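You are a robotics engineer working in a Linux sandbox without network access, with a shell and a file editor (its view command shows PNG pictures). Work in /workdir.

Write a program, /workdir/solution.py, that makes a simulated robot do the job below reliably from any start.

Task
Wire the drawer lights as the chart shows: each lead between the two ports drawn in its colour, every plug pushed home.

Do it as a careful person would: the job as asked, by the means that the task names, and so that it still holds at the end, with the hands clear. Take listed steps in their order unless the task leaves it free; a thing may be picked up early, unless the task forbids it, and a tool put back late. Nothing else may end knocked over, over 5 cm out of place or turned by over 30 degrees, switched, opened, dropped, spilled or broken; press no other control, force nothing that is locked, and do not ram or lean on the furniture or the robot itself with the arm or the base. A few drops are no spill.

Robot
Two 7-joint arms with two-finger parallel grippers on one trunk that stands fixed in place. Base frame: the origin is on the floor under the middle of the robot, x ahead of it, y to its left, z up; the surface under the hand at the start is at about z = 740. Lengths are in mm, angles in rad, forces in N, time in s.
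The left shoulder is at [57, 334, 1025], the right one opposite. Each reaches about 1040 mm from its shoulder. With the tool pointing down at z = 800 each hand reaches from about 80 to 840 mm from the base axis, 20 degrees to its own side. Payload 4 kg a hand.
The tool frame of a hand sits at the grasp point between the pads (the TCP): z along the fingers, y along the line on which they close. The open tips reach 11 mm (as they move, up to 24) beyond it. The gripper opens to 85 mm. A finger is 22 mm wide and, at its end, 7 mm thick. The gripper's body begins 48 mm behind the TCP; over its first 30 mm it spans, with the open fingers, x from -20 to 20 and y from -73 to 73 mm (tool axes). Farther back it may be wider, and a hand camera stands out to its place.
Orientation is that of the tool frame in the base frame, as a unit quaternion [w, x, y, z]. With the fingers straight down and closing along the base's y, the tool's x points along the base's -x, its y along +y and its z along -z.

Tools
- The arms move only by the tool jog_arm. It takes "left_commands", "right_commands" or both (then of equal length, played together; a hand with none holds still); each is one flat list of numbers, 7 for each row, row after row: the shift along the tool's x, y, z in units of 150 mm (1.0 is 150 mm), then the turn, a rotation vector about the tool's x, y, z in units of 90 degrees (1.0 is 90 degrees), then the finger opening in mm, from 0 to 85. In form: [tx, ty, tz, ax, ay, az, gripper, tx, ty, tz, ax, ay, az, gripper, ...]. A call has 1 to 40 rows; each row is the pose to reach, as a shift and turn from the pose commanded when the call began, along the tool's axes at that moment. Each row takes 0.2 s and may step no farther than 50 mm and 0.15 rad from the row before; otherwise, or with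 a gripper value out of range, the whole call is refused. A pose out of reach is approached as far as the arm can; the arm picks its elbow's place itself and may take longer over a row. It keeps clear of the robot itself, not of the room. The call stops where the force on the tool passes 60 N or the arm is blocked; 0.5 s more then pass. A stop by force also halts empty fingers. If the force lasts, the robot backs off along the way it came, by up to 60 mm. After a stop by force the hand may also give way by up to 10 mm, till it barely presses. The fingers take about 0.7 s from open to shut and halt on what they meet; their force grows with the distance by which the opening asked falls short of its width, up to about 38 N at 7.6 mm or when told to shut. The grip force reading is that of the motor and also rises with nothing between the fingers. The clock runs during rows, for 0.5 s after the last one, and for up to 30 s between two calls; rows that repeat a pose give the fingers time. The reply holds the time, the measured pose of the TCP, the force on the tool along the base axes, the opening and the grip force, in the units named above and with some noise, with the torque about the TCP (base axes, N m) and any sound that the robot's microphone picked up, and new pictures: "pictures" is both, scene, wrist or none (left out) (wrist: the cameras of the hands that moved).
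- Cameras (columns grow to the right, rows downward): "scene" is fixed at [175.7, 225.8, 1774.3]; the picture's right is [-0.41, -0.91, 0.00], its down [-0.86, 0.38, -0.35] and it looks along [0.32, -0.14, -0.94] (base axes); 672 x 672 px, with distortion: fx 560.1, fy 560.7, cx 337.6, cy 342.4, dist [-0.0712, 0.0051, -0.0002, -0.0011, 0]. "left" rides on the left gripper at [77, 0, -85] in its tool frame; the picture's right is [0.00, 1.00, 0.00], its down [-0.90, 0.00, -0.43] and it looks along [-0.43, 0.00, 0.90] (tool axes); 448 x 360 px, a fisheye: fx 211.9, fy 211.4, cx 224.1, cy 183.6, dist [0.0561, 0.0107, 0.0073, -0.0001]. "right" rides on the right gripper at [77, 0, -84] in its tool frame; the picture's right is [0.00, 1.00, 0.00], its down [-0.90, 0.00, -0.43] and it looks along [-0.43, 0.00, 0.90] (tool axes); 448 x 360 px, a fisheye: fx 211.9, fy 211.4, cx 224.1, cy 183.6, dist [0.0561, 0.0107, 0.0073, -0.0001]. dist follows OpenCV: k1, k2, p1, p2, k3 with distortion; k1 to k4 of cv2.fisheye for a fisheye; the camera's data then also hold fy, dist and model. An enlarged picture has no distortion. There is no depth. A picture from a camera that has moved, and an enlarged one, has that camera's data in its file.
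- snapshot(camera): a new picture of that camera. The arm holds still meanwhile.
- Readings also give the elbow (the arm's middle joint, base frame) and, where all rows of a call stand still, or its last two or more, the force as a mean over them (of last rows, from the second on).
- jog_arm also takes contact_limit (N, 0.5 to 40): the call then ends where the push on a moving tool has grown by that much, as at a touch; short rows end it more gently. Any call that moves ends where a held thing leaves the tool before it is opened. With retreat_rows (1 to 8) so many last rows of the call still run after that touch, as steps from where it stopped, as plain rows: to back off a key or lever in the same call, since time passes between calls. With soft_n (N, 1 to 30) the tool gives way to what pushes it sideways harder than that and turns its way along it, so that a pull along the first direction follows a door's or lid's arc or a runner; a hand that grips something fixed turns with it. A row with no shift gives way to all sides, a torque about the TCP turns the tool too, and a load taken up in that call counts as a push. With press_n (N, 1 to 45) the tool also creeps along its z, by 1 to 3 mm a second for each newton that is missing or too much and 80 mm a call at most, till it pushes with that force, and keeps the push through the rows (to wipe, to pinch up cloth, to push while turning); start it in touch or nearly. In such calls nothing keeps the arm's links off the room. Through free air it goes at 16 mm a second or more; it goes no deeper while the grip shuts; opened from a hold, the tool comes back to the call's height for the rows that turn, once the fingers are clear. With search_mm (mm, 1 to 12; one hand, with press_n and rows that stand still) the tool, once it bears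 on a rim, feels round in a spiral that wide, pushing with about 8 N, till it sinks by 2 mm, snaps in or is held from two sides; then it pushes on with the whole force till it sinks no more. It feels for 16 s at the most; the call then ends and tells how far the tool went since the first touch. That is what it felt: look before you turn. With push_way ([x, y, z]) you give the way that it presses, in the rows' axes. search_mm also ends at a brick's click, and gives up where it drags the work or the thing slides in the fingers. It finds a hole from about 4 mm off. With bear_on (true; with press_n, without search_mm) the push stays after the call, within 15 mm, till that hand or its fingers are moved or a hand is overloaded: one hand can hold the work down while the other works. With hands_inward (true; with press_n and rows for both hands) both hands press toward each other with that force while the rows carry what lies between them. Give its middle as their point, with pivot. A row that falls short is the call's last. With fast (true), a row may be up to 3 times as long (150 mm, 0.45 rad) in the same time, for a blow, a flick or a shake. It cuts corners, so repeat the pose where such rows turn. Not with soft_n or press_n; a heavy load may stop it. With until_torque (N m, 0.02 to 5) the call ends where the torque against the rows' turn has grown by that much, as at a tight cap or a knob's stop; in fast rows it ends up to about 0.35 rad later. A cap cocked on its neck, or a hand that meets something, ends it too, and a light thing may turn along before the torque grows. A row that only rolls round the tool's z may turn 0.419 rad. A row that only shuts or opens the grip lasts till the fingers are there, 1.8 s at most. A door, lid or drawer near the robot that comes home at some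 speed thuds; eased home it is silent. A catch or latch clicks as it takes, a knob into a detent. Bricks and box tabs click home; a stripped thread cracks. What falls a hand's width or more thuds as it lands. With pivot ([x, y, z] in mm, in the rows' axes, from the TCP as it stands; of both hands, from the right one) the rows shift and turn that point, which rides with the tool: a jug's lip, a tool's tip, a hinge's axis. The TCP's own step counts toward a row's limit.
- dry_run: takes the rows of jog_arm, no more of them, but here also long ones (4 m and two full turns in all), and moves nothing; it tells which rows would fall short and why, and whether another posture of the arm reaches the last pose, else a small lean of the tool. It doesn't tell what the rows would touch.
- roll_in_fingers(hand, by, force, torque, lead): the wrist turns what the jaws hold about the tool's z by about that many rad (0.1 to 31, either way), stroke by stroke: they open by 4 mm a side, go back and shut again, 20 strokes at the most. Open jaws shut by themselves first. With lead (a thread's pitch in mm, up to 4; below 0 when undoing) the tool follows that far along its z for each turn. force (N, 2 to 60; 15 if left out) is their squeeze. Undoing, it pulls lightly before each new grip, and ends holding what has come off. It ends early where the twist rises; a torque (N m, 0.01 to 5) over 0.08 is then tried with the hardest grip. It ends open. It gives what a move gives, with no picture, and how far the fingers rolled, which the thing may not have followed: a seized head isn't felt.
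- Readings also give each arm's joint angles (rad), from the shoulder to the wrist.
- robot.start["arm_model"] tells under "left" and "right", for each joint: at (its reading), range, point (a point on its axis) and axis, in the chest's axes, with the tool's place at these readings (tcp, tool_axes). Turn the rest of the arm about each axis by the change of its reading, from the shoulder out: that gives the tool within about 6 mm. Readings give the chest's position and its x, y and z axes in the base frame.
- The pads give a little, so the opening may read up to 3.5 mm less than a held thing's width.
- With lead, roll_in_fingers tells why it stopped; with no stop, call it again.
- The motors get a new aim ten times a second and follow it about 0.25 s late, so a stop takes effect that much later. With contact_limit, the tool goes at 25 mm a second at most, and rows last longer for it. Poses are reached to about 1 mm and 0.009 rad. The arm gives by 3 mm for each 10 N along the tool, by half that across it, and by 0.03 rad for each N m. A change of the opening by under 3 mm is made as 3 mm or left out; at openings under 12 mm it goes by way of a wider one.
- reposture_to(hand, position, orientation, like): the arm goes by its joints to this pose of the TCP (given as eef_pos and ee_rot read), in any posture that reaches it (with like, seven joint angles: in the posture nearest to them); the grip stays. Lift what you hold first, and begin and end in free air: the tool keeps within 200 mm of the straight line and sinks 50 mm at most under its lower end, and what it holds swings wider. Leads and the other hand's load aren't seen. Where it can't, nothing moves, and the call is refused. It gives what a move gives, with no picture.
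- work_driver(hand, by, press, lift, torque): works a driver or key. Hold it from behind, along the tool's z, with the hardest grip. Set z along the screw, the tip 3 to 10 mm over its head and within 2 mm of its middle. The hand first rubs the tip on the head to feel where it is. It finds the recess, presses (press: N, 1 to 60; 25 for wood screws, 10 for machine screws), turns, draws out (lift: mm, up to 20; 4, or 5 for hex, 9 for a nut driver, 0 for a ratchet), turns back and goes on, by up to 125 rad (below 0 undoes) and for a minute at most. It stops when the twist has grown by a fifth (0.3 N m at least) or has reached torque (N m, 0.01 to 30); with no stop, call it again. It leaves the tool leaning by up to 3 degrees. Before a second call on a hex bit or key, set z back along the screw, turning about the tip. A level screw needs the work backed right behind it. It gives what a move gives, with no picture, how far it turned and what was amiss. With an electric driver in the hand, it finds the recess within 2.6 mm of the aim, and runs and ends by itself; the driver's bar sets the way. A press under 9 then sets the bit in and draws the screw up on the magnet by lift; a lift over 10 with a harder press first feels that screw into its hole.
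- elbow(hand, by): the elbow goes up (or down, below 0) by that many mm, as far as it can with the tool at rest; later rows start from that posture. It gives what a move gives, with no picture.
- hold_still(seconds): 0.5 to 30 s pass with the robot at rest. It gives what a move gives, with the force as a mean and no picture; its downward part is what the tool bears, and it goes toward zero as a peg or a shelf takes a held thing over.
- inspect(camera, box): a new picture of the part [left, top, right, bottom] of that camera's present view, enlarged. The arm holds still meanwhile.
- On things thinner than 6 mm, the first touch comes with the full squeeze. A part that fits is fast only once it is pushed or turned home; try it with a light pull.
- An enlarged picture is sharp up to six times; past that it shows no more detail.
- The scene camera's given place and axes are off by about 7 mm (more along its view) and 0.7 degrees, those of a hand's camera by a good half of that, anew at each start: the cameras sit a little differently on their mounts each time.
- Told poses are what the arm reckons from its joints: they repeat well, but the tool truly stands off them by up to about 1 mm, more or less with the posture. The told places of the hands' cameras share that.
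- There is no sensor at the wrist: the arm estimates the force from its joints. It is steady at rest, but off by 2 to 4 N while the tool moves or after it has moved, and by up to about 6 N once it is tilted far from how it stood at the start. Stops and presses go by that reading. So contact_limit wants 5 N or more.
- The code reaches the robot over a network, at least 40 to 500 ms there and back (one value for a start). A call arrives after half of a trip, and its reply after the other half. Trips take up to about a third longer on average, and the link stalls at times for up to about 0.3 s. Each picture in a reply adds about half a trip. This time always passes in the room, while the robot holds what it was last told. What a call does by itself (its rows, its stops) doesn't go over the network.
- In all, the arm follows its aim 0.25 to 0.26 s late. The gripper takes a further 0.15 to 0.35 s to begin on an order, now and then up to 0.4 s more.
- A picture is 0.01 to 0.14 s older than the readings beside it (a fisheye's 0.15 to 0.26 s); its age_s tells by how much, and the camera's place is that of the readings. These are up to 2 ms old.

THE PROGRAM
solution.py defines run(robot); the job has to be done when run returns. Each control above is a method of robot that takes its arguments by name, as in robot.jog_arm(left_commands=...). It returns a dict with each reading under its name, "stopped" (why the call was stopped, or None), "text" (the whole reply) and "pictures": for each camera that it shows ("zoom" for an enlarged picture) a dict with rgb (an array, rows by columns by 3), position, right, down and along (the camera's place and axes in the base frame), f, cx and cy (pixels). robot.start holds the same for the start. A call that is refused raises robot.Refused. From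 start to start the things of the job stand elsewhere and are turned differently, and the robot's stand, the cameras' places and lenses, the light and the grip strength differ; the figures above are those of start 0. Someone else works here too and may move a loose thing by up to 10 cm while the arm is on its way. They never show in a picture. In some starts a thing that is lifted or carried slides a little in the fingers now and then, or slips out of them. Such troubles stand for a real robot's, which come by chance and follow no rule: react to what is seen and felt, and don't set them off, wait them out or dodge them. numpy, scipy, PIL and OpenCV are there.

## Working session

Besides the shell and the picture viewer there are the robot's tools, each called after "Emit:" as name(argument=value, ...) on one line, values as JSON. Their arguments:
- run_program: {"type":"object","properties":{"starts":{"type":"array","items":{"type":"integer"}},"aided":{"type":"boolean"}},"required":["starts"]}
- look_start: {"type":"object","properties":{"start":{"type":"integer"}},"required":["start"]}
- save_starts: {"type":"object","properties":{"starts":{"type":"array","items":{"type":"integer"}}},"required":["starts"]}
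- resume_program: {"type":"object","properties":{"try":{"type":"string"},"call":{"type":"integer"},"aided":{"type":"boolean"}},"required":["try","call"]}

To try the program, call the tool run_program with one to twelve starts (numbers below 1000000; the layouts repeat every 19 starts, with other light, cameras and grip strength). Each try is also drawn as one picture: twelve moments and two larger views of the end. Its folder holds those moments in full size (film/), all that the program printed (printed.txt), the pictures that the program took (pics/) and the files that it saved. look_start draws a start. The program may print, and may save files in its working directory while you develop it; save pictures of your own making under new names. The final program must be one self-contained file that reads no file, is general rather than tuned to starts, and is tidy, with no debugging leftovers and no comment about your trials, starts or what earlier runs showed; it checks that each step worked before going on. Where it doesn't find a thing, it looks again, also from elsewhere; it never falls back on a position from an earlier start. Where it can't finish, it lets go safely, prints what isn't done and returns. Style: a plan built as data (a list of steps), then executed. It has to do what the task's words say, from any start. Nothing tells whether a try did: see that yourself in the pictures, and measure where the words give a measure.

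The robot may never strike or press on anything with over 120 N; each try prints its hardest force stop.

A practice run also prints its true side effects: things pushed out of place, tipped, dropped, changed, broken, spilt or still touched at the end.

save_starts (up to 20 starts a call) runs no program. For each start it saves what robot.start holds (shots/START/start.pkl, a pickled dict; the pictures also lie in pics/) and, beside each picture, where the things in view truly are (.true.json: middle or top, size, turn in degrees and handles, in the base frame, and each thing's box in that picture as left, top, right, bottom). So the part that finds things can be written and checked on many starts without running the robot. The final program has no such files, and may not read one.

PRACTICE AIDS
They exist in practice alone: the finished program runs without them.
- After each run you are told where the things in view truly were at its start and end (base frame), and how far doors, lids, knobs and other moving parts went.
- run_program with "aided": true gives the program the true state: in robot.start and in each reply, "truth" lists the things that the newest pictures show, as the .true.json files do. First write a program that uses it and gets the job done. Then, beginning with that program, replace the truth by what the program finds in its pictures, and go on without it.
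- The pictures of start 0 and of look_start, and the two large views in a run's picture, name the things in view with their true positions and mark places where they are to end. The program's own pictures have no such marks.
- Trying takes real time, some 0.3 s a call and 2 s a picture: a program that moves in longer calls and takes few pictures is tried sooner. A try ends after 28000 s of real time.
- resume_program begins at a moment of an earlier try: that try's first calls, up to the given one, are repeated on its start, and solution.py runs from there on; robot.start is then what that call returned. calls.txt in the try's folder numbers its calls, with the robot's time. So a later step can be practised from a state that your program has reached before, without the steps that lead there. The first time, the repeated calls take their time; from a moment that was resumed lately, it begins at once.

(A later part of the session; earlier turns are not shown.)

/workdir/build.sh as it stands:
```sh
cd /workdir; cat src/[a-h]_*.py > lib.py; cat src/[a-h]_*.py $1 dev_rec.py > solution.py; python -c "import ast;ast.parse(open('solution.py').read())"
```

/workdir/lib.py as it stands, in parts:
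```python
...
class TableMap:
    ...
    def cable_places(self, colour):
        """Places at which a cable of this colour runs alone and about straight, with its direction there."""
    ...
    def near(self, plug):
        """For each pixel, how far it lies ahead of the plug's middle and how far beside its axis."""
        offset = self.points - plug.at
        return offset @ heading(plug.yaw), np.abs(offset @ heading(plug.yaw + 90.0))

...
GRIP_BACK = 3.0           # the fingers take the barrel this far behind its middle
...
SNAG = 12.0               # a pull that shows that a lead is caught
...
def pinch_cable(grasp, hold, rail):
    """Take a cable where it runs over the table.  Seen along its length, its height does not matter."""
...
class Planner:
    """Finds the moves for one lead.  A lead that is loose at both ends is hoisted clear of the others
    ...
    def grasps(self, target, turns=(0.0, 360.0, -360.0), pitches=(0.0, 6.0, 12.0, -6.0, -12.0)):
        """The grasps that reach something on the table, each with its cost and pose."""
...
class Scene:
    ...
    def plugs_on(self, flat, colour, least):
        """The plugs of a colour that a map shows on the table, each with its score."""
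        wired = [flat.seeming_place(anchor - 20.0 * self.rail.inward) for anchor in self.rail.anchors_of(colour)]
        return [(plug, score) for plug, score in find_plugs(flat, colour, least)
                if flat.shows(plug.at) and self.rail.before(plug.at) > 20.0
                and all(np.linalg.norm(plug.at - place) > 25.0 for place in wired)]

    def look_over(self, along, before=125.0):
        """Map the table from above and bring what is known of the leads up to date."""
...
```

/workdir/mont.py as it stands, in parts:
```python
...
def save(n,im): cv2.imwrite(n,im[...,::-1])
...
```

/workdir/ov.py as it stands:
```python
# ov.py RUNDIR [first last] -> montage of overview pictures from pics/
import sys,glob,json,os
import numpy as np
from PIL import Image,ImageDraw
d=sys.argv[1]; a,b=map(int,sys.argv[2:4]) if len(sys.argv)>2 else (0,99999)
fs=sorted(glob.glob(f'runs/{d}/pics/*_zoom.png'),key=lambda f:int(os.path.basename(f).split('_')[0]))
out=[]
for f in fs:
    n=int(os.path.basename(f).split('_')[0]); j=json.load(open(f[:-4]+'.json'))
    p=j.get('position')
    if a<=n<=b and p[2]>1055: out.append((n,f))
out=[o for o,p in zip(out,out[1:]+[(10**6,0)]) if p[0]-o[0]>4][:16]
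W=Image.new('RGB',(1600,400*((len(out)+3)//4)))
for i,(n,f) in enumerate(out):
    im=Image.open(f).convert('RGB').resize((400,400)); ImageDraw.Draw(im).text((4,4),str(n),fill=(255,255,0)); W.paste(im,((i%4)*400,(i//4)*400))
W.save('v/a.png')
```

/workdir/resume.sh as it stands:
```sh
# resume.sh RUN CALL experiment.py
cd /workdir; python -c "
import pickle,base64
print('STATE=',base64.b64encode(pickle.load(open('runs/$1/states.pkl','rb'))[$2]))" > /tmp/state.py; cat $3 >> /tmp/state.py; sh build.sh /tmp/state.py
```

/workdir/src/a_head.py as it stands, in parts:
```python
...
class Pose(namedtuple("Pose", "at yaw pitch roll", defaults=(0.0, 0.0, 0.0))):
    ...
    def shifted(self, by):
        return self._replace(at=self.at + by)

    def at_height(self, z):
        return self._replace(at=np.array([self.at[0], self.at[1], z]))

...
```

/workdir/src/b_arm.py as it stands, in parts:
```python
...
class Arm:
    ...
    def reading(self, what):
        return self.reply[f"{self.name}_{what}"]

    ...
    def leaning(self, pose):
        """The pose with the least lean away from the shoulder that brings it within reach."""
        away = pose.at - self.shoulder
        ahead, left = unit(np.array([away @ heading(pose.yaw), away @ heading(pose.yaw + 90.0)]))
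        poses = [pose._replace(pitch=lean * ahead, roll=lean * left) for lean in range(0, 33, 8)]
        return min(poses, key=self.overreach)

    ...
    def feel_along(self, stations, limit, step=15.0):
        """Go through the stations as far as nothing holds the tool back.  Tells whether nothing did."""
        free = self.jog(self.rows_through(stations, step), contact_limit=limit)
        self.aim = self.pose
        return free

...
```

View /workdir/v/a.png

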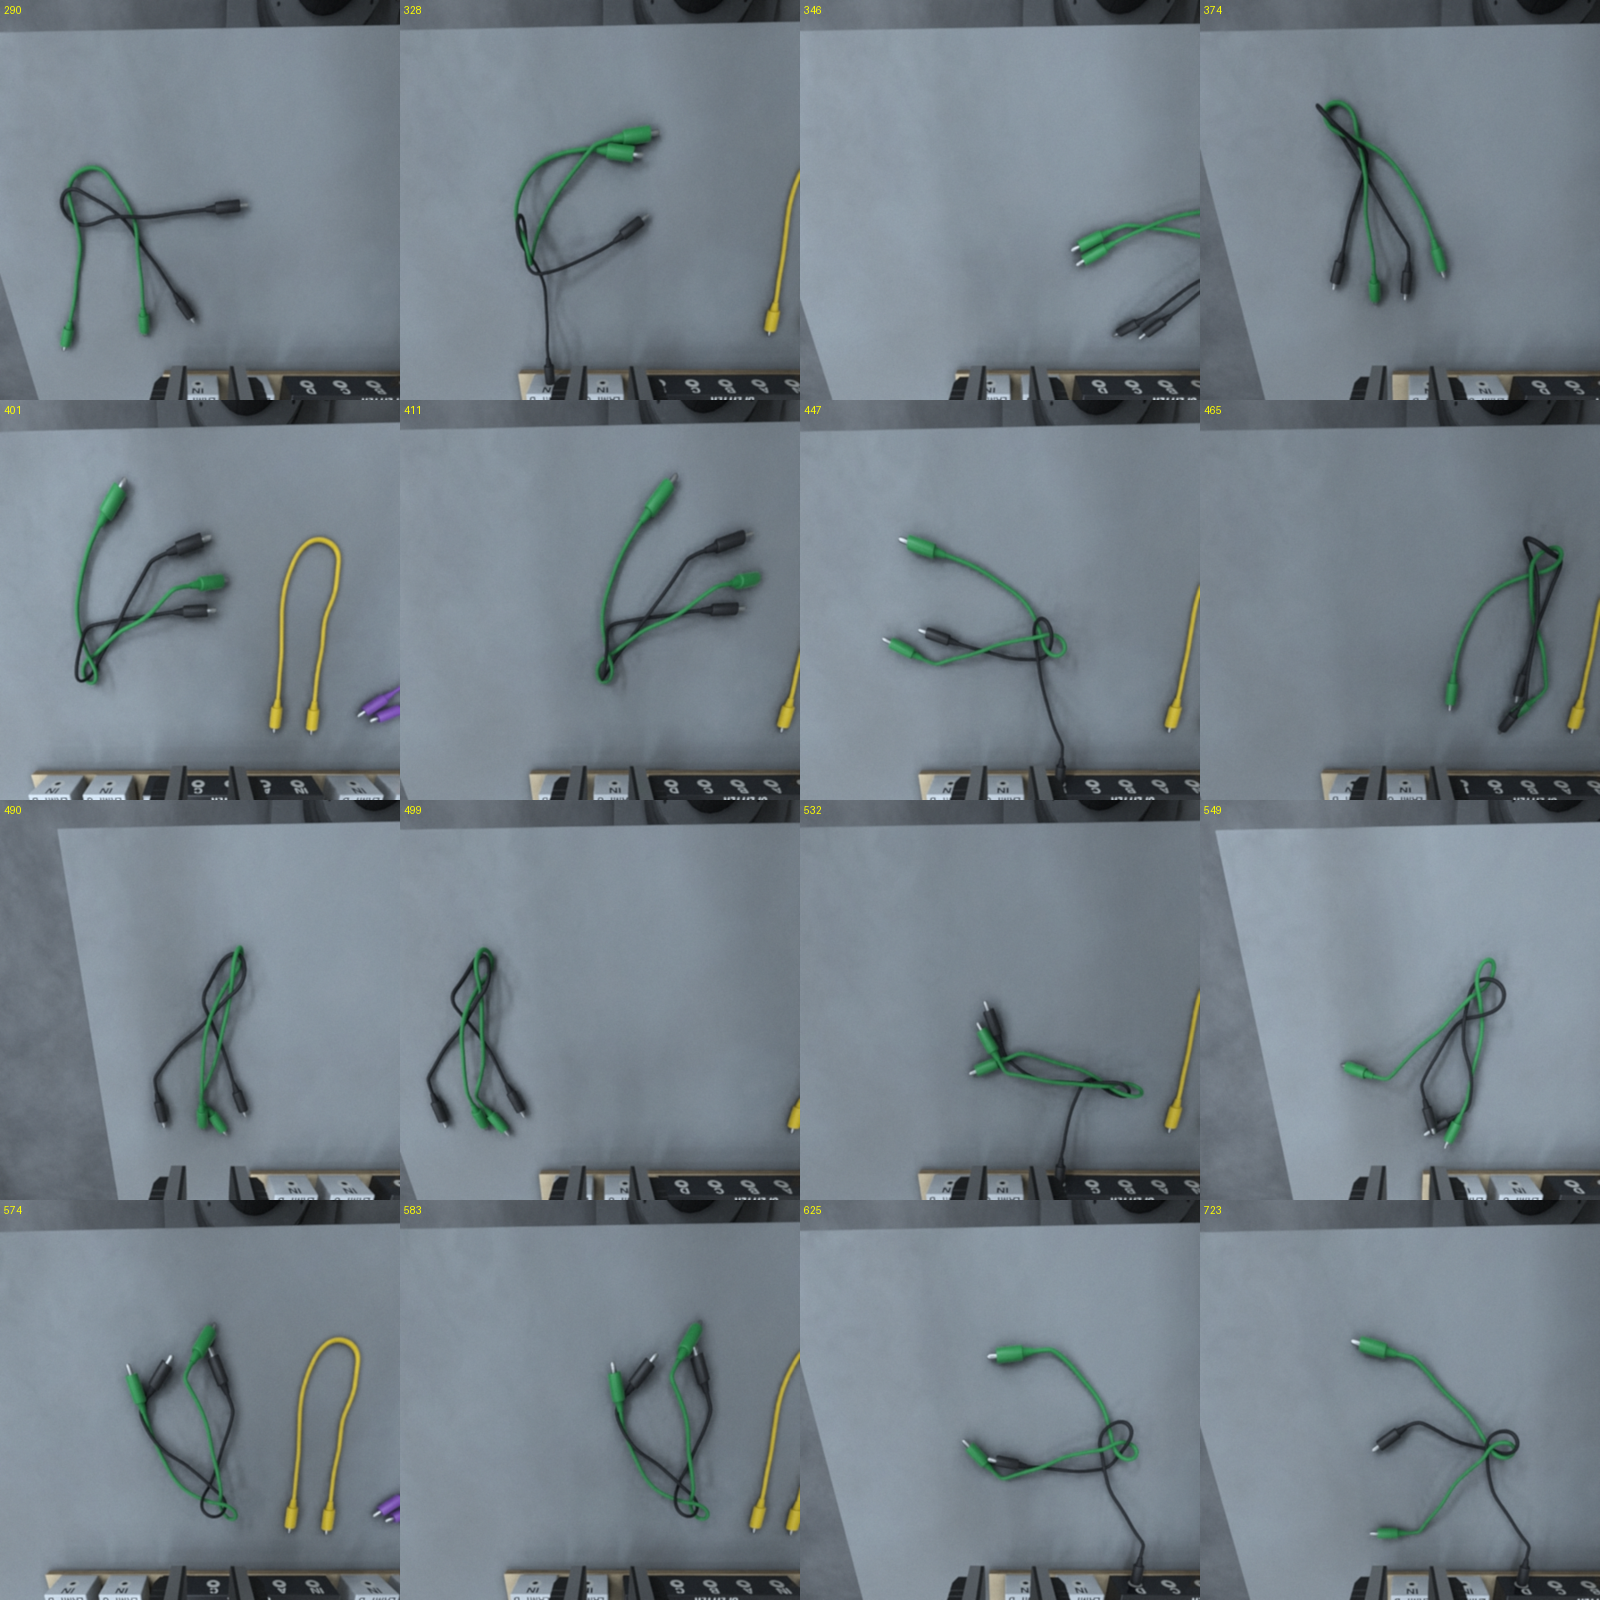

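```bash
cd /workdir && python - <<'EOF'
from PIL import Image,ImageDraw
W=Image.new('RGB',(1600,1066))
for i,n in enumerate([131,256,260,263,273,284]):
    im=Image.open(f'runs/038_start1930/pics/{n:03d}_zoom.png').convert('RGB').resize((533,533),Image.LANCZOS); ImageDraw.Draw(im).text((4,4),str(n),fill=(255,255,0)); W.paste(im,((i%3)*533,(i//3)*533))
W.save('v/a.png')
EOF
sed -n 225,275p runs/038_start1930/calls.txt
```

```text
225 440.5 s inspect
226 442.1 s jog_arm
227 443.2 s jog_arm
228 444.3 s jog_arm
229 446.5 s jog_arm
230 448.6 s jog_arm
231 450.3 s jog_arm
232 453.4 s jog_arm
233 454.9 s hold_still
234 455.1 s inspect
235 478.8 s jog_arm
236 490.1 s jog_arm
237 492.4 s jog_arm
238 493.8 s jog_arm
239 495.5 s jog_arm
240 504.7 s jog_arm
241 506.0 s jog_arm
242 507.4 s hold_still
243 507.6 s inspect
244 510.0 s jog_arm
245 511.4 s hold_still
246 511.6 s inspect
247 513.4 s jog_arm
248 514.9 s hold_still
249 515.1 s inspect
250 516.2 s dry_run
251 518.0 s jog_arm
252 519.4 s hold_still
253 519.6 s inspect
254 521.2 s jog_arm
255 522.6 s hold_still
256 522.8 s inspect
257 524.4 s jog_arm
258 525.5 s jog_arm
259 526.6 s jog_arm
260 528.8 s jog_arm
261 530.9 s jog_arm
262 532.6 s jog_arm
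263 535.9 s jog_arm
264 537.4 s hold_still
265 537.6 s inspect
266 561.3 s jog_arm
267 576.9 s jog_arm
268 581.0 s jog_arm
269 582.4 s hold_still
270 582.6 s inspect
271 584.4 s jog_arm
272 585.5 s jog_arm
273 586.6 s jog_arm
274 589.0 s jog_arm
275 590.5 s jog_arm
```

View /workdir/v/a.png

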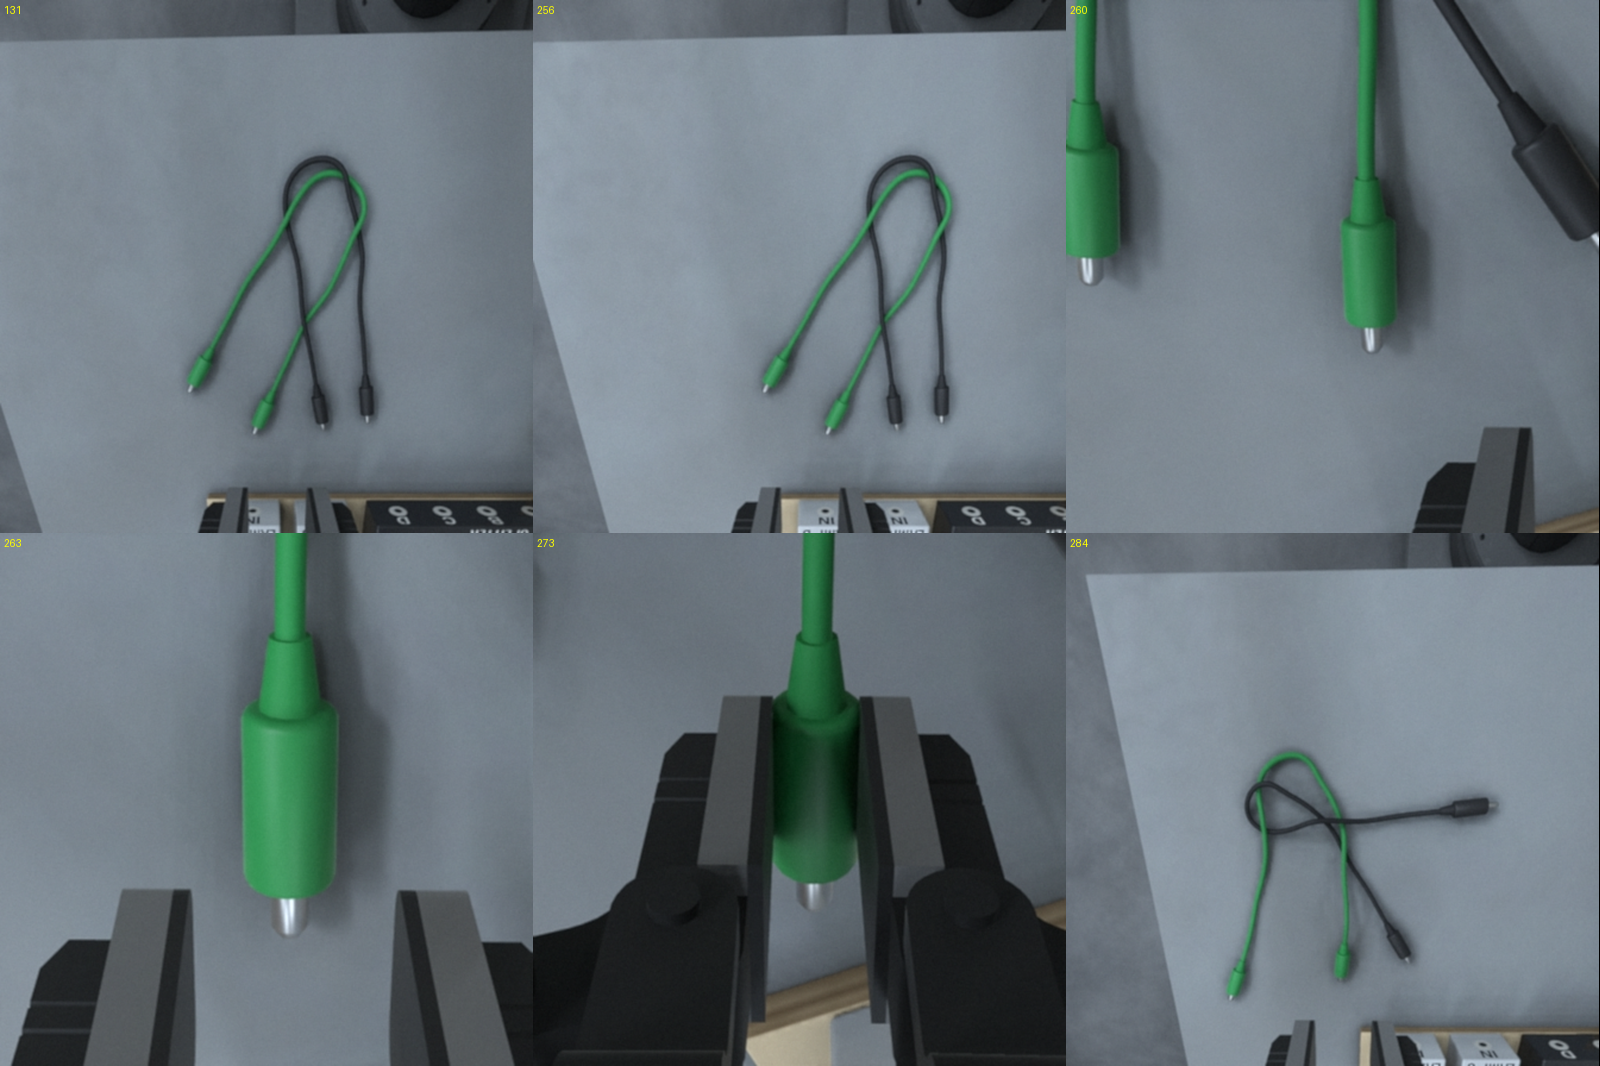

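```bash
cd /workdir && cat runs/034_start125/dev.txt | grep -v '^\[[0-9]*\] *$' | grep -i -E 'along|caught|shift|not go|slip' | head; echo; cat runs/034_start144/dev.txt | grep -i -E 'along|caught|shift|not go|slip' | head; ls runs/034_start125; python ov.py 038_start1922 120 560
```

```text
[121]   grasp z 765.4 shift 0.0
[152]   grasp z 765.4 shift 0.0
[190]   grasp z 765.4 shift 0.0
[225]   grasp z 768.4 shift 0.0
[254]   grasp z 765.4 shift 0.0
[294] the first black plug: the green lead came along with it
[304]   grasp z 768.4 shift 27.0
[313] the first black plug: the green plug has shifted in the fingers
[332]   grasp z 766.3 shift 0.0
[364]   grasp z 768.4 shift 21.0

[121]   grasp z 765.1 shift 0.0
[150]   grasp z 765.1 shift 0.0
[188]   grasp z 765.1 shift 0.0
[225]   grasp z 768.1 shift 0.0
[254]   grasp z 765.1 shift 0.0
[292] the first black plug: the green lead came along with it
[302]   grasp z 768.1 shift 24.0
[312] the first black plug: the green plug has shifted in the fingers
[331]   grasp z 765.7 shift 0.0
[363]   grasp z 768.1 shift 39.0
calls.txt
dev.txt
film.png
printed.txt
rec.pkl
solution.py
states.pkl
```

View /workdir/v/a.png

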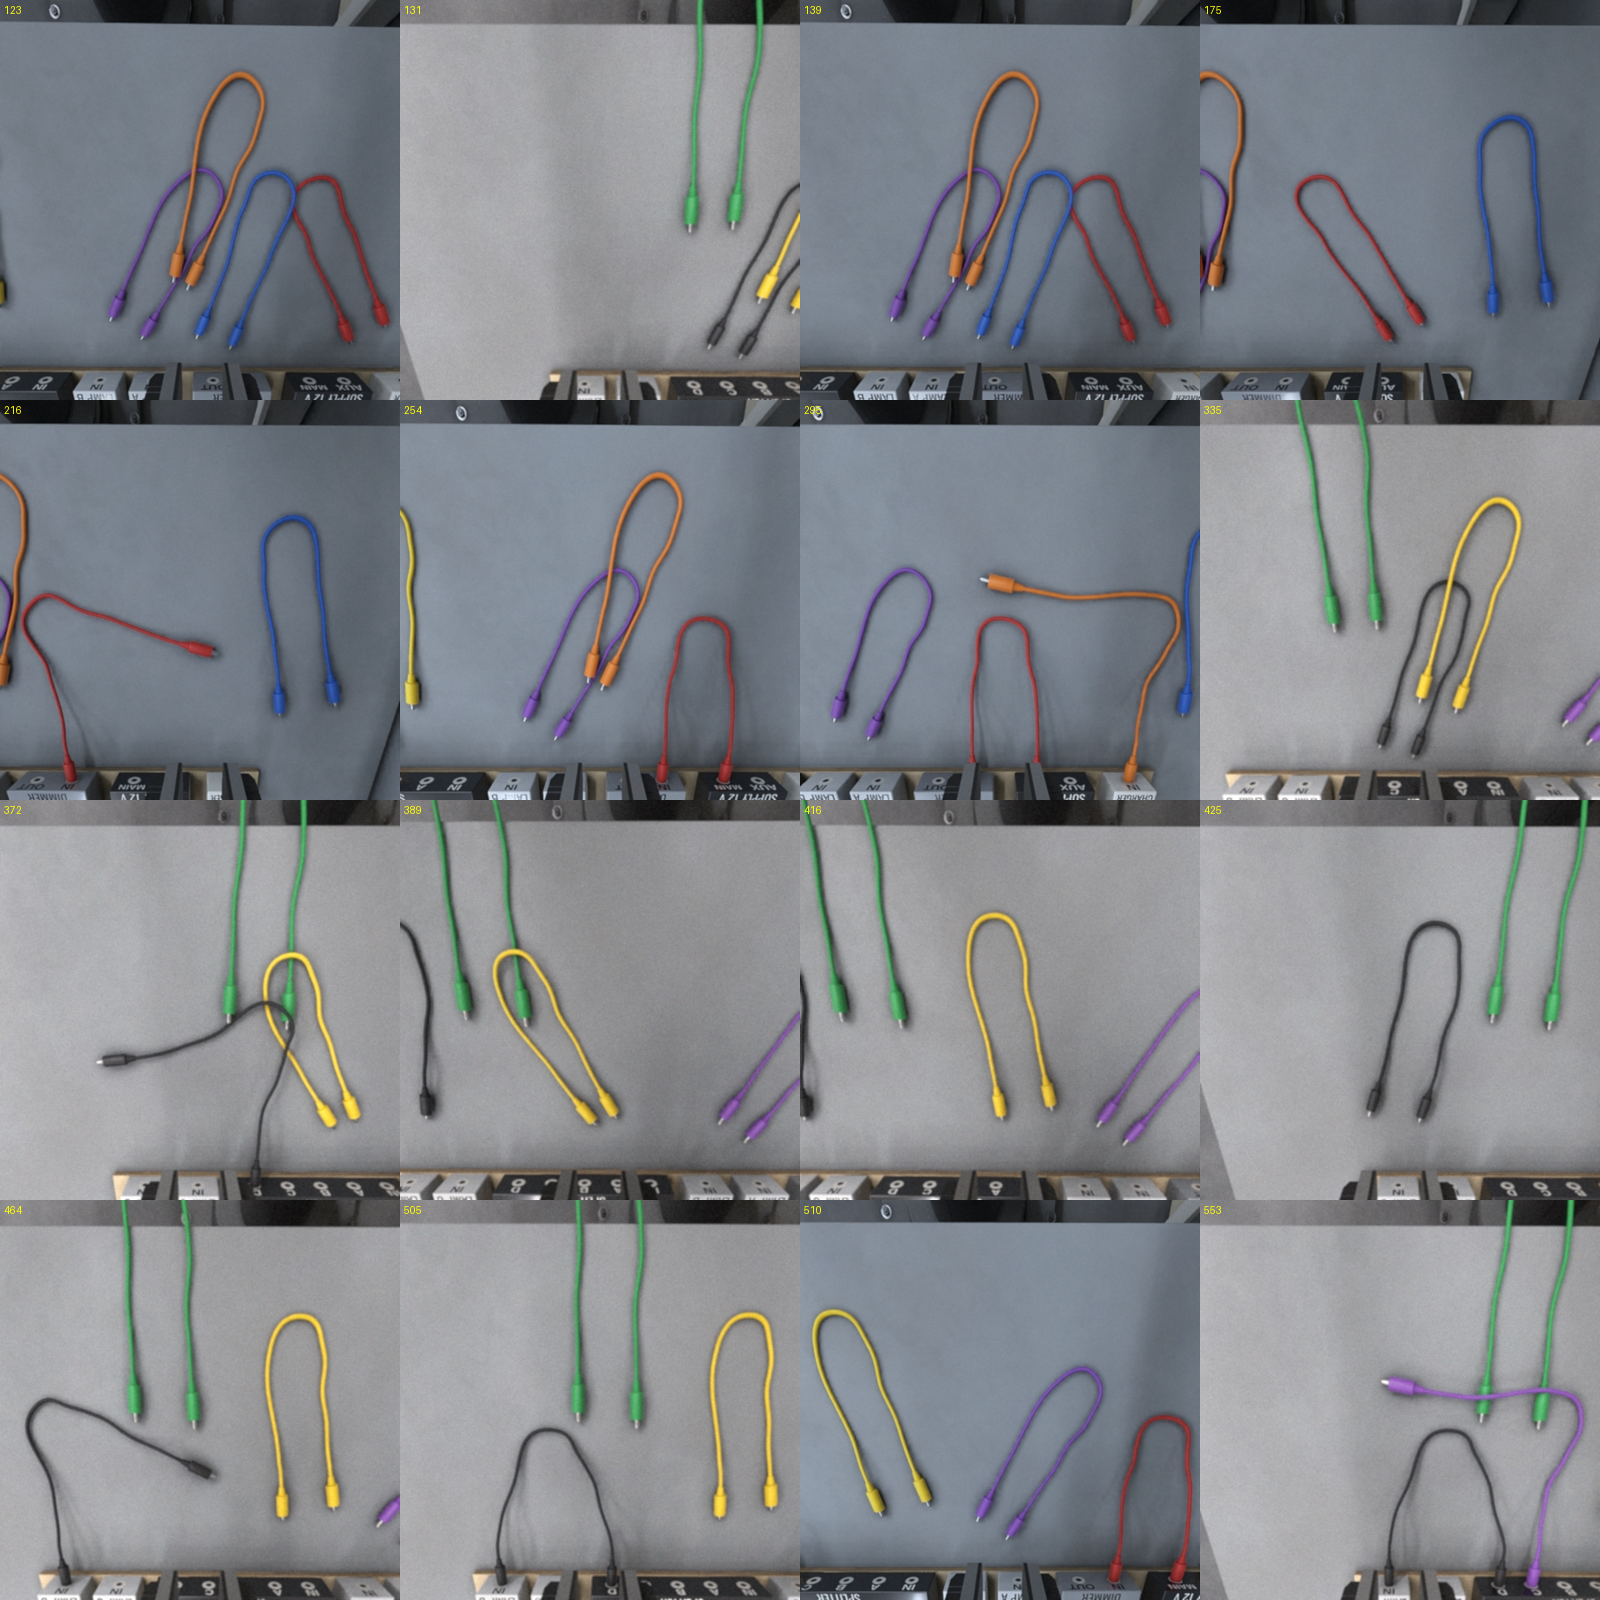

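```bash
cd /workdir && cat e13.py | head -30; sed -n 1,60p runs/034_start125/dev.txt | cut -c1-200; sed -n 236,256p runs/034_start125/calls.txt; cat mont.py | head -50; grep -n '# dev' src/*.py | cut -c1-220
```

```text
def experiment(scene):
    globals()['HOME_GAP']=0.2
    execute(scene,[Step('port 5',check_port,(4,),1),Step('port 13',check_port,(12,),1)],skip_failed=True)
    execute(scene, [Step("clearing the hands", Scene.clear_hands, (), 3)])
[0] STEP readying the arms
[8] STEP finding the ports with the left hand
[50] left table seen 740.2 felt 740.1 [ 0.78 -3.73  2.89  0.28  0.04  0.26]
[50] left mount [ 0.78 -3.75  2.92  0.28  0.04  0.26] [[704.7 704.5 704.5 704.4 704.4 704.5 704.4 704.2 704.1]
 [475.2 400.2 355.2 275.3 230.2 152.3  85.3  15.3 -26.6]
 [773.8 773.9 774.  774.2 774.2 774.1 774.1 774.3 774.4]]
[50] STEP finding the ports with the right hand
[90] right table seen 740.5 felt 739.9 [ 1.4  -2.28 -6.37 -0.14  0.14 -0.03]
[90] right mount [ 1.4  -2.48 -6.11 -0.13  0.15 -0.03] [[ 704.   704.   704.3  704.3  704.3  704.3  704.5  704.1]
 [  84.7   15.   -27.1  -69.1 -111.1 -153.  -225.  -292. ]
 [ 774.5  774.4  774.1  774.   774.   773.9  773.8  774.1]]
[90] STEP reading the chart
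[93] chart 14 ('orange', 'orange', 'red', 'red', 'yellow', 'blue', 'green', 'yellow', 'blue', 'green', 'purple', 'black', 'purple', 'black')
[93] STEP finding the leads
[107] loose [('orange', 662.0, 176.0, 10), ('red', 587.0, 419.0, 0), ('red', 583.0, 465.0, 0), ('orange', 654.0, 219.0, 10), ('blue', 592.0, 308.0, -10), ('blue', 587.0, 262.0, -10), ('yellow', 628.0,
[107] STEP making room for the orange lead
[114]  find red 443 [(587.0, 419.0, 0, 1.34, 0.0, 0.0), (584.0, 465.0, 0, 1.34, 0.0, 0.0)]
[115]  take red  [587. 419. 746.] left [-0.  0.  0.] port None cost 2 clock 171.8 [(575.0, 419.0, 1190.0, -0.0, 8.0, 1.0), (625.0, 538.0, 1190.0, -0.0, 15.0, 5.0), (625.0, 538.0, 820.0, -0.0, 0.0, 0.0
[118]   first [585.4 419.4 746.4] 4.3 1.0 guess [587. 419. 746.] 0
[121]   plug [585.5 419.5 746.2] 4.3 -0.1 1.0 [0. 0.] over table -0.2
[121]   grasp z 765.4 shift 0.0
[127]   opening 12.7 held [-2.5 -0.  19. ] [-1.    -0.006  0.004] [ 0.4 -0.1  0. ]
[130]   in hand [-2.5  0.3 19. ] [-1.    -0.     0.004] tip [-24.1   0.3  19.1] 1.0 12.7
[132]   carried True [625. 538. 820.] [-1.7, -0.1, 1.4] 12.7
[134]   laid down [624. 538. 768.] 0
[142] STEP the first orange plug
[145]  find orange 198 [(655.0, 220.0, 10, 1.34, 0.0, 0.0), (661.0, 175.0, 0, 1.34, 0.0, 33.0)]
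[146]  take orange  [655. 220. 746.] left [10.  0. -0.] port 0 cost 1 clock 252.0 [(574.0, 219.0, 1190.0, 10.0, 7.0, -3.0), (570.0, 375.0, 1190.0, -0.0, 0.0, 0.0), (570.0, 375.0, 1060.0, -0.0, 0.0, 0.
[149]   first [653.  218.5 746.4] 7.2 1.0 guess [655. 220. 746.] 10
[152]   plug [652.6 218.2 747.2] 7.2 -0.6 1.0 [0. 0.] over table 0.8
[152]   grasp z 765.4 shift 0.0
[158]   opening 12.7 held [-3.  -0.2 18.9] [-1.     0.003  0.006] [-0.1  0.1  0.1]
[161]   in hand [-2.6  0.1 18.9] [-1.    -0.003  0.007] tip [-24.2   0.   19.1] 1.0 12.7
[163]   carried True [653. 475. 870.] [-2.0, 0.3, 0.1] 12.7
[166]   in hand [-2.8  0.  18.9] [-1.    -0.     0.007] tip [-24.4   0.   19.1] 1.0 12.7
[166]   hole off [-0.   -0.16  0.09] [0.76]
[170]   push 14.0 tip [ 3.  -0.2 -0.8] [-15.0, -2.3, 5.0] [ 0.  -0.3 -0.1]  321.7
[171]   push 20.0 tip [ 4.1 -0.1 -1. ] [-20.9, -3.9, 6.2] [ 0.  -0.8 -0.3]  323.1
[172]   push 27.0 tip [ 8.7 -0.2 -1.1] [-22.7, -3.4, 7.4] [ 0.1 -0.8 -0.3] heard: snap 324.6
[173]   eased [ 8.8 -0.2 -1. ] [-3.0, 0.7, -0.2]
[177]   home? orange [ 0.5 -0.2  0. ] 1.0
[180] STEP the second orange plug
[183]  find orange 347 [(510.0, 348.0, -80, 1.35, 0.0, 0.0)]
[184]  take orange  [510. 348. 746.] left [-80.   0.  -0.] port 1 cost -3 clock 338.5 [(653.0, 400.0, 870.0, -0.0, 0.0, -0.0)]
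[187]   first [508.7 347.  746.4] -81.8 1.0 guess [510. 348. 746.] -80
[190]   plug [509.  346.7 745.5] -82.1 0.5 1.0 [0. 0.] over table -0.9
[190]   grasp z 765.4 shift 0.0
[196]   opening 12.7 held [-2.8 -0.2 18.8] [-1.    -0.005 -0.003] [ 0.3 -0.2 -0.1]
[199]   in hand [-2.6  0.4 18.8] [-1.     0.003 -0.003] tip [-24.2   0.5  18.7] 1.0 12.7
[200]   carried True [653. 400. 870.] [-2.6, -2.0, 1.4] 12.7
[203]   in hand [-2.6  0.4 18.8] [-1.    -0.002 -0.003] tip [-24.2   0.4  18.7] 1.0 12.7
[203]   hole off [0.   0.24 0.29] [0.72]
[205]   push 14.0 tip [ 4.3 -0.2 -0.9] [-11.0, -1.4, 3.0] [ 0.1 -1.  -0.1]  378.1
[206]   push 20.0 tip [ 8.9 -0.3 -0.7] [-17.1, -2.5, 4.1] [ 0.2 -1.1 -0.1] heard: snap 379.7
[207]   eased [ 9.  -0.3 -0.7] [-2.3, -1.6, -1.0]
[211]   home? orange [ 0.7  0.  -0. ] 1.0
[211] STEP making room for the black lead
[218]  find green -310 [(576.0, -337.0, -30, 1.35, 0.0, 1.0), (617.0, -282.0, -20, 1.32, 0.0, 0.0)]
[219]  take green  [ 617. -282.  746.] right [-20.   0.   0.] port None cost 6 clock 396.2 [(574.0, -281.0, 1190.0, -20.0, 7.0, 4.0), (624.0, -362.0, 1190.0, -0.0, 16.0, -1.0), (624.0, -362.0, 820.0, 
[222]   first [ 615.6 -282.   746.4] -24.2 1.0 guess [ 617. -282.  746.] -20
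236 453.4 s jog_arm
237 455.0 s jog_arm
238 464.2 s jog_arm
239 465.4 s jog_arm
240 466.7 s hold_still
241 466.8 s inspect
242 468.9 s jog_arm
243 470.2 s hold_still
244 470.3 s inspect
245 471.8 s jog_arm
246 473.1 s hold_still
247 473.3 s inspect
248 473.9 s dry_run
249 475.5 s jog_arm
250 476.8 s hold_still
251 476.9 s inspect
252 478.3 s jog_arm
253 479.6 s hold_still
254 479.7 s inspect
255 481.0 s jog_arm
256 482.0 s jog_arm
import sys,pickle,numpy as np,cv2
def mont(ims,cols):
    h=max(i.shape[0] for i in ims); w=max(i.shape[1] for i in ims)
    rows=(len(ims)+cols-1)//cols
    o=np.zeros((rows*h,cols*w,3),np.uint8)
    for k,i in enumerate(ims):
        o[k//cols*h:k//cols*h+i.shape[0],k%cols*w:k%cols*w+i.shape[1]]=i
    return o
def save(n,im): cv2.imwrite(n,im[...,::-1])
def load(n): return cv2.imread(n)[...,::-1].copy()
def S(i): return pickle.load(open(f'/workdir/shots/{i}/start.pkl','rb'))
import glob
def lastrun():
    return sorted(glob.glob('/workdir/runs/*'),key=lambda s:int(s.split('/')[-1].split('_')[0]))[-1]
def LOG(r=None): return pickle.load(open((r or lastrun())+'/log.pkl','rb'))
def fit(im,w=448): return cv2.resize(im,(w,int(im.shape[0]*w/im.shape[1])),interpolation=cv2.INTER_AREA)
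def REC(r):
    L=pickle.load(open(f'/workdir/runs/{r}/rec.pkl','rb'))
    return L
def pic(e,k='zoom'):
    p=dict(e[2]['pictures'][k]); p['rgb']=cv2.imdecode(p['rgb'],1); return p
def tag(im,t):
    im=im.copy(); cv2.putText(im,str(t),(4,16),0,.55,(0,0,0),3); cv2.putText(im,str(t),(4,16),0,.55,(255,255,0),1); return im
import re
def mounts(r):
    txt=open(f'/workdir/runs/{r}/dev.txt').read()
    return {h:np.array([float(x) for x in m.split()]) for h,m in re.findall(r'(left|right) mount \[(.*?)\]',txt)}
src/e_plugs.py:192:    fit_plug.state, fit_plug.left = state, offsets - slopes @ change  # dev
src/f_hand.py:46:    print('  first', plug.at.round(1), round(plug.yaw, 1), round(quality, 2), 'guess', guess.at.round(), round(guess.yaw))  # dev
src/f_hand.py:52:    print('  plug', plug.at.round(1), round(plug.yaw, 1), round(rise_of(plug.axis), 1), round(quality, 2), np.round(flat.clutter(plug)), 'over table', round(plug.at[2] - rail.table - BARREL_RADIUS, 1))  
src/f_hand.py:84:    print('  grasp z', pose.at[2].round(1), 'shift', shift)  # dev
src/f_hand.py:93:    print('  opening', opening, 'held', held.at.round(1), held.axis.round(3), (arm.pose.at - pose.at).round(1))  # dev
src/f_hand.py:120:    print('  pinch', hold.at.round(), round(hold.yaw), across[covered.argmax()], (arm.pose.at - pose.at).round(1))  # dev
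src/f_hand.py:123:    print('  opening', arm.reading('opening'))  # dev
src/f_hand.py:130:    print('  in hand', now.at.round(1), now.axis.round(3), 'tip', now.tip.round(1), round(quality, 2), arm.reading('opening'))  # dev
src/f_hand.py:150:    print('  hole off', (hole - port).round(2), port_likeness(view, grey, hole[None], rail.inward).round(2))  # dev
src/f_hand.py:178:        print('  push', force, 'tip', (self.tip - self.hole).round(1), self.arm.reading('contact_force'), np.round(self.arm.pose[1:], 1), self.arm.heard, self.arm.reply['clock'])  # dev
src/f_hand.py:195:        print('  eased', (self.tip - self.hole).round(1), arm.reading('contact_force'))  # dev
src/f_hand.py:221:    print('  home?', colour, (plug.at - home.at).round(1), round(quality, 2))  # dev
src/f_hand.py:250:    print('  laid down', arm.pose.at.round(), round(arm.pose.yaw))  # dev
src/h_job.py:58:        print(arm.name, 'table seen', self.rail.table.round(1), 'felt', table.round(1), arm.mount.round(2))  # dev
src/h_job.py:62:        print(arm.name, 'mount', arm.mount.round(2), np.array(sorted(self.holes[arm.name], key=lambda p: -p[1])).round(1).T)  # dev
src/h_job.py:80:            print('chart', len(holes), order)  # dev
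src/h_job.py:129:        print('loose', [(p.colour, *p.at[:2].round().tolist(), round(p.yaw)) for p in self.loose], self.order)  # dev
src/h_job.py:166:                print(' find', colour, round(along), [(*p.at[:2].round().tolist(), round(p.yaw), round(s, 2), *np.round(flat.clutter(p)).tolist()) for p, s in found])  # dev
src/h_job.py:225:    print('  pulled', push.depth, push.arm.reading('contact_force'), push.arm.reading('opening'), push.arm.heard)  # dev
src/h_job.py:232:    print(' set free', colour, contacts)  # dev
src/h_job.py:248:    print('  carried', free, arm.pose.at.round(), arm.reading('contact_force'), arm.reading('opening'))  # dev
src/h_job.py:265:    print(' take', colour, 'cable' * move.by_cable, move.target.at.round(), arm.name, np.round(move.grasp[1:]), 'port', move.number, 'cost', round(move.cost), 'clock', arm.reply['clock'], [(*p.at.round()
src/h_job.py:370:        print('STEP', step.what)  # dev
```

```bash
cd /workdir && cat > e14.py <<'EOF'
def bends(scene, flat, colour):
    plugs=[p for p,_ in scene.plugs_on(flat,colour,0.85)][:2]
    def hind(hold):
        ahead, aside = flat.near(hold)
        under = (np.abs(ahead + GRIP_BACK) < 13.0) & (aside < 18.0)
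        others = sum(share[under].sum() for c, share in flat.shares.items() if c!=colour)
        return others, min(np.linalg.norm(hold.at-p.at) for p in plugs)
    hs=sorted(flat.cable_places(colour),key=lambda h:-hind(h)[1])
    for h in hs[:10]: print('  bend',colour,h.at.round(),round(h.yaw),np.round(hind(h)))
    return hs
def experiment(scene):
    rail=scene.rail
    flat=scene.look_over(-260.0)
    hold=bends(scene,flat,'black')[0]
    pl=Planner(scene,'black')
    cost,grasp,low=min(pl.grasps(hold,(0.0,180.0,-180.0),(0.0,)),key=lambda o:o[0])
    arm=grasp.arm
    pinch_cable(grasp,hold,rail)
    REC.snapshot(camera='scene')
    plugs=np.mean([p.at for p in scene.loose if p.colour=='black'],axis=0)
    s=arm.aim
    for h,part in ((90,0.05),(160,0.25),(230,0.5),(300,0.5),(380,0.5),(450,0.5)):
        print(arm.feel_along([arm.leaning(s.shifted((plugs-hold.at)*part).at_height(rail.table+h))],SNAG),arm.reading('opening'))
        REC.snapshot(camera='scene')
EOF
sh resume.sh 034_start125 211 e14.py
```

```text
(no output)
```

Emit:
resume_program(try="034_start125", call=211)

```text
start 125: the program ran to its end; ended at 430 s after 24 calls; force stops 0; side effects: lr black lead is still touched; picture: runs/039_start125/film.png
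truly, at the start (base frame, mm): orange lead middle [550.0, 182.0, 744.0]; orange plug middle [653.0, 218.0, 746.0], turned -83.0 degrees; orange plug middle [660.0, 175.0, 746.0], turned -85.0 degrees; red lead middle [477.0, 434.0, 743.0]; red plug middle [582.0, 465.0, 746.0], turned -86.0 degrees; red plug middle [585.0, 419.0, 746.0], turned -86.0 degrees; yellow lead middle [522.0, 3.0, 743.0]; yellow plug middle [628.0, 31.0, 746.0], turned -87.0 degrees; yellow plug middle [630.0, -15.0, 746.0], turned -87.0 degrees; blue lead middle [483.0, 296.0, 743.0]; blue plug middle [591.0, 308.0, 746.0], turned -96.0 degrees; blue plug middle [586.0, 262.0, 746.0], turned -96.0 degrees; green lead middle [504.0, -256.0, 745.0]; green plug middle [616.0, -282.0, 746.0], turned -114.0 degrees; green plug middle [576.0, -337.0, 746.0], turned -122.0 degrees; purple lead middle [539.0, 136.0, 744.0]
truly, at the end (base frame, mm): orange lead middle [588.0, 439.0, 756.0]; orange plug middle [692.0, 475.0, 774.0], turned -90.0 degrees; orange plug middle [692.0, 400.0, 774.0], turned -90.0 degrees; red lead middle [517.0, 539.0, 743.0]; red plug middle [615.0, 592.0, 747.0], turned -74.0 degrees; red plug middle [627.0, 537.0, 747.0], turned -77.0 degrees; yellow lead middle [522.0, 3.0, 743.0]; yellow plug middle [628.0, 31.0, 746.0], turned -87.0 degrees; yellow plug middle [630.0, -15.0, 746.0], turned -87.0 degrees; blue lead middle [483.0, 296.0, 743.0]; blue plug middle [591.0, 308.0, 746.0], turned -96.0 degrees; blue plug middle [586.0, 262.0, 747.0], turned -96.0 degrees; green lead middle [491.0, -225.0, 743.0]; green plug middle [587.0, -278.0, 747.0], turned -128.0 degrees; green plug middle [563.0, -304.0, 747.0], turned -127.0 degrees; purple lead middle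 [557.0, 198.0, 743.0]
```

```bash
cd /workdir && cat runs/039_start125/dev.txt; cat > all.py <<'EOF'
# all.py RUN [first last] -> montage of all pictures of a run
import sys,glob,os
from PIL import Image,ImageDraw
d=sys.argv[1]; a,b=map(int,sys.argv[2:4]) if len(sys.argv)>2 else (1,99999)
num=lambda f:int(os.path.basename(f).split('_')[0])
fs=[f for f in sorted(glob.glob(f'runs/{d}/pics/*.png'),key=num) if a<=num(f)<=b][:16]
W=Image.new('RGB',(1600,400*((len(fs)+3)//4)))
for i,f in enumerate(fs):
    im=Image.open(f).convert('RGB')
    if 'scene' in f and os.environ.get('CROP'): im=im.crop(eval(os.environ['CROP']))
    im=im.resize((400,400),Image.LANCZOS); ImageDraw.Draw(im).text((4,4),str(num(f)),fill=(255,255,0)); W.paste(im,((i%4)*400,(i//4)*400))
W.save('v/a.png')
EOF
ls runs/039_start125/pics | grep png | tr '\n' ' '; python all.py 039_start125
```

```text
[5]   bend black [ 427. -246.  746.] 110 [108. 187.]
[5]   bend black [ 426. -242.  746.] 101 [105. 187.]
[5]   bend black [ 427. -244.  746.] 106 [109. 186.]
[5]   bend black [ 426. -236.  746.] 91 [117. 185.]
[5]   bend black [ 427. -236.  746.] 92 [121. 184.]
[5]   bend black [ 444. -262.  746.] 157 [122. 172.]
[5]   bend black [ 444. -260.  746.] 155 [121. 172.]
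[5]   bend black [ 448. -216.  746.] 28 [103. 159.]
[5]   bend black [ 451. -215.  746.] 26 [107. 156.]
[5]   bend black [ 477. -257.  746.] 21 [103. 139.]
[10]   pinch [ 428. -246.  746.] 110 -1.0 [ 1.1 -0.3  2.6]
[11]   opening 3.1
[13] True 3.1
[15] True 3.1
[17] True 3.1
[19] True 3.1
[21] True 3.1
[23] True 3.1
248_zoom.png 254_zoom.png 257_zoom.png 261_scene.png 263_scene.png 265_scene.png 267_scene.png 269_scene.png 271_scene.png 273_scene.png 
```

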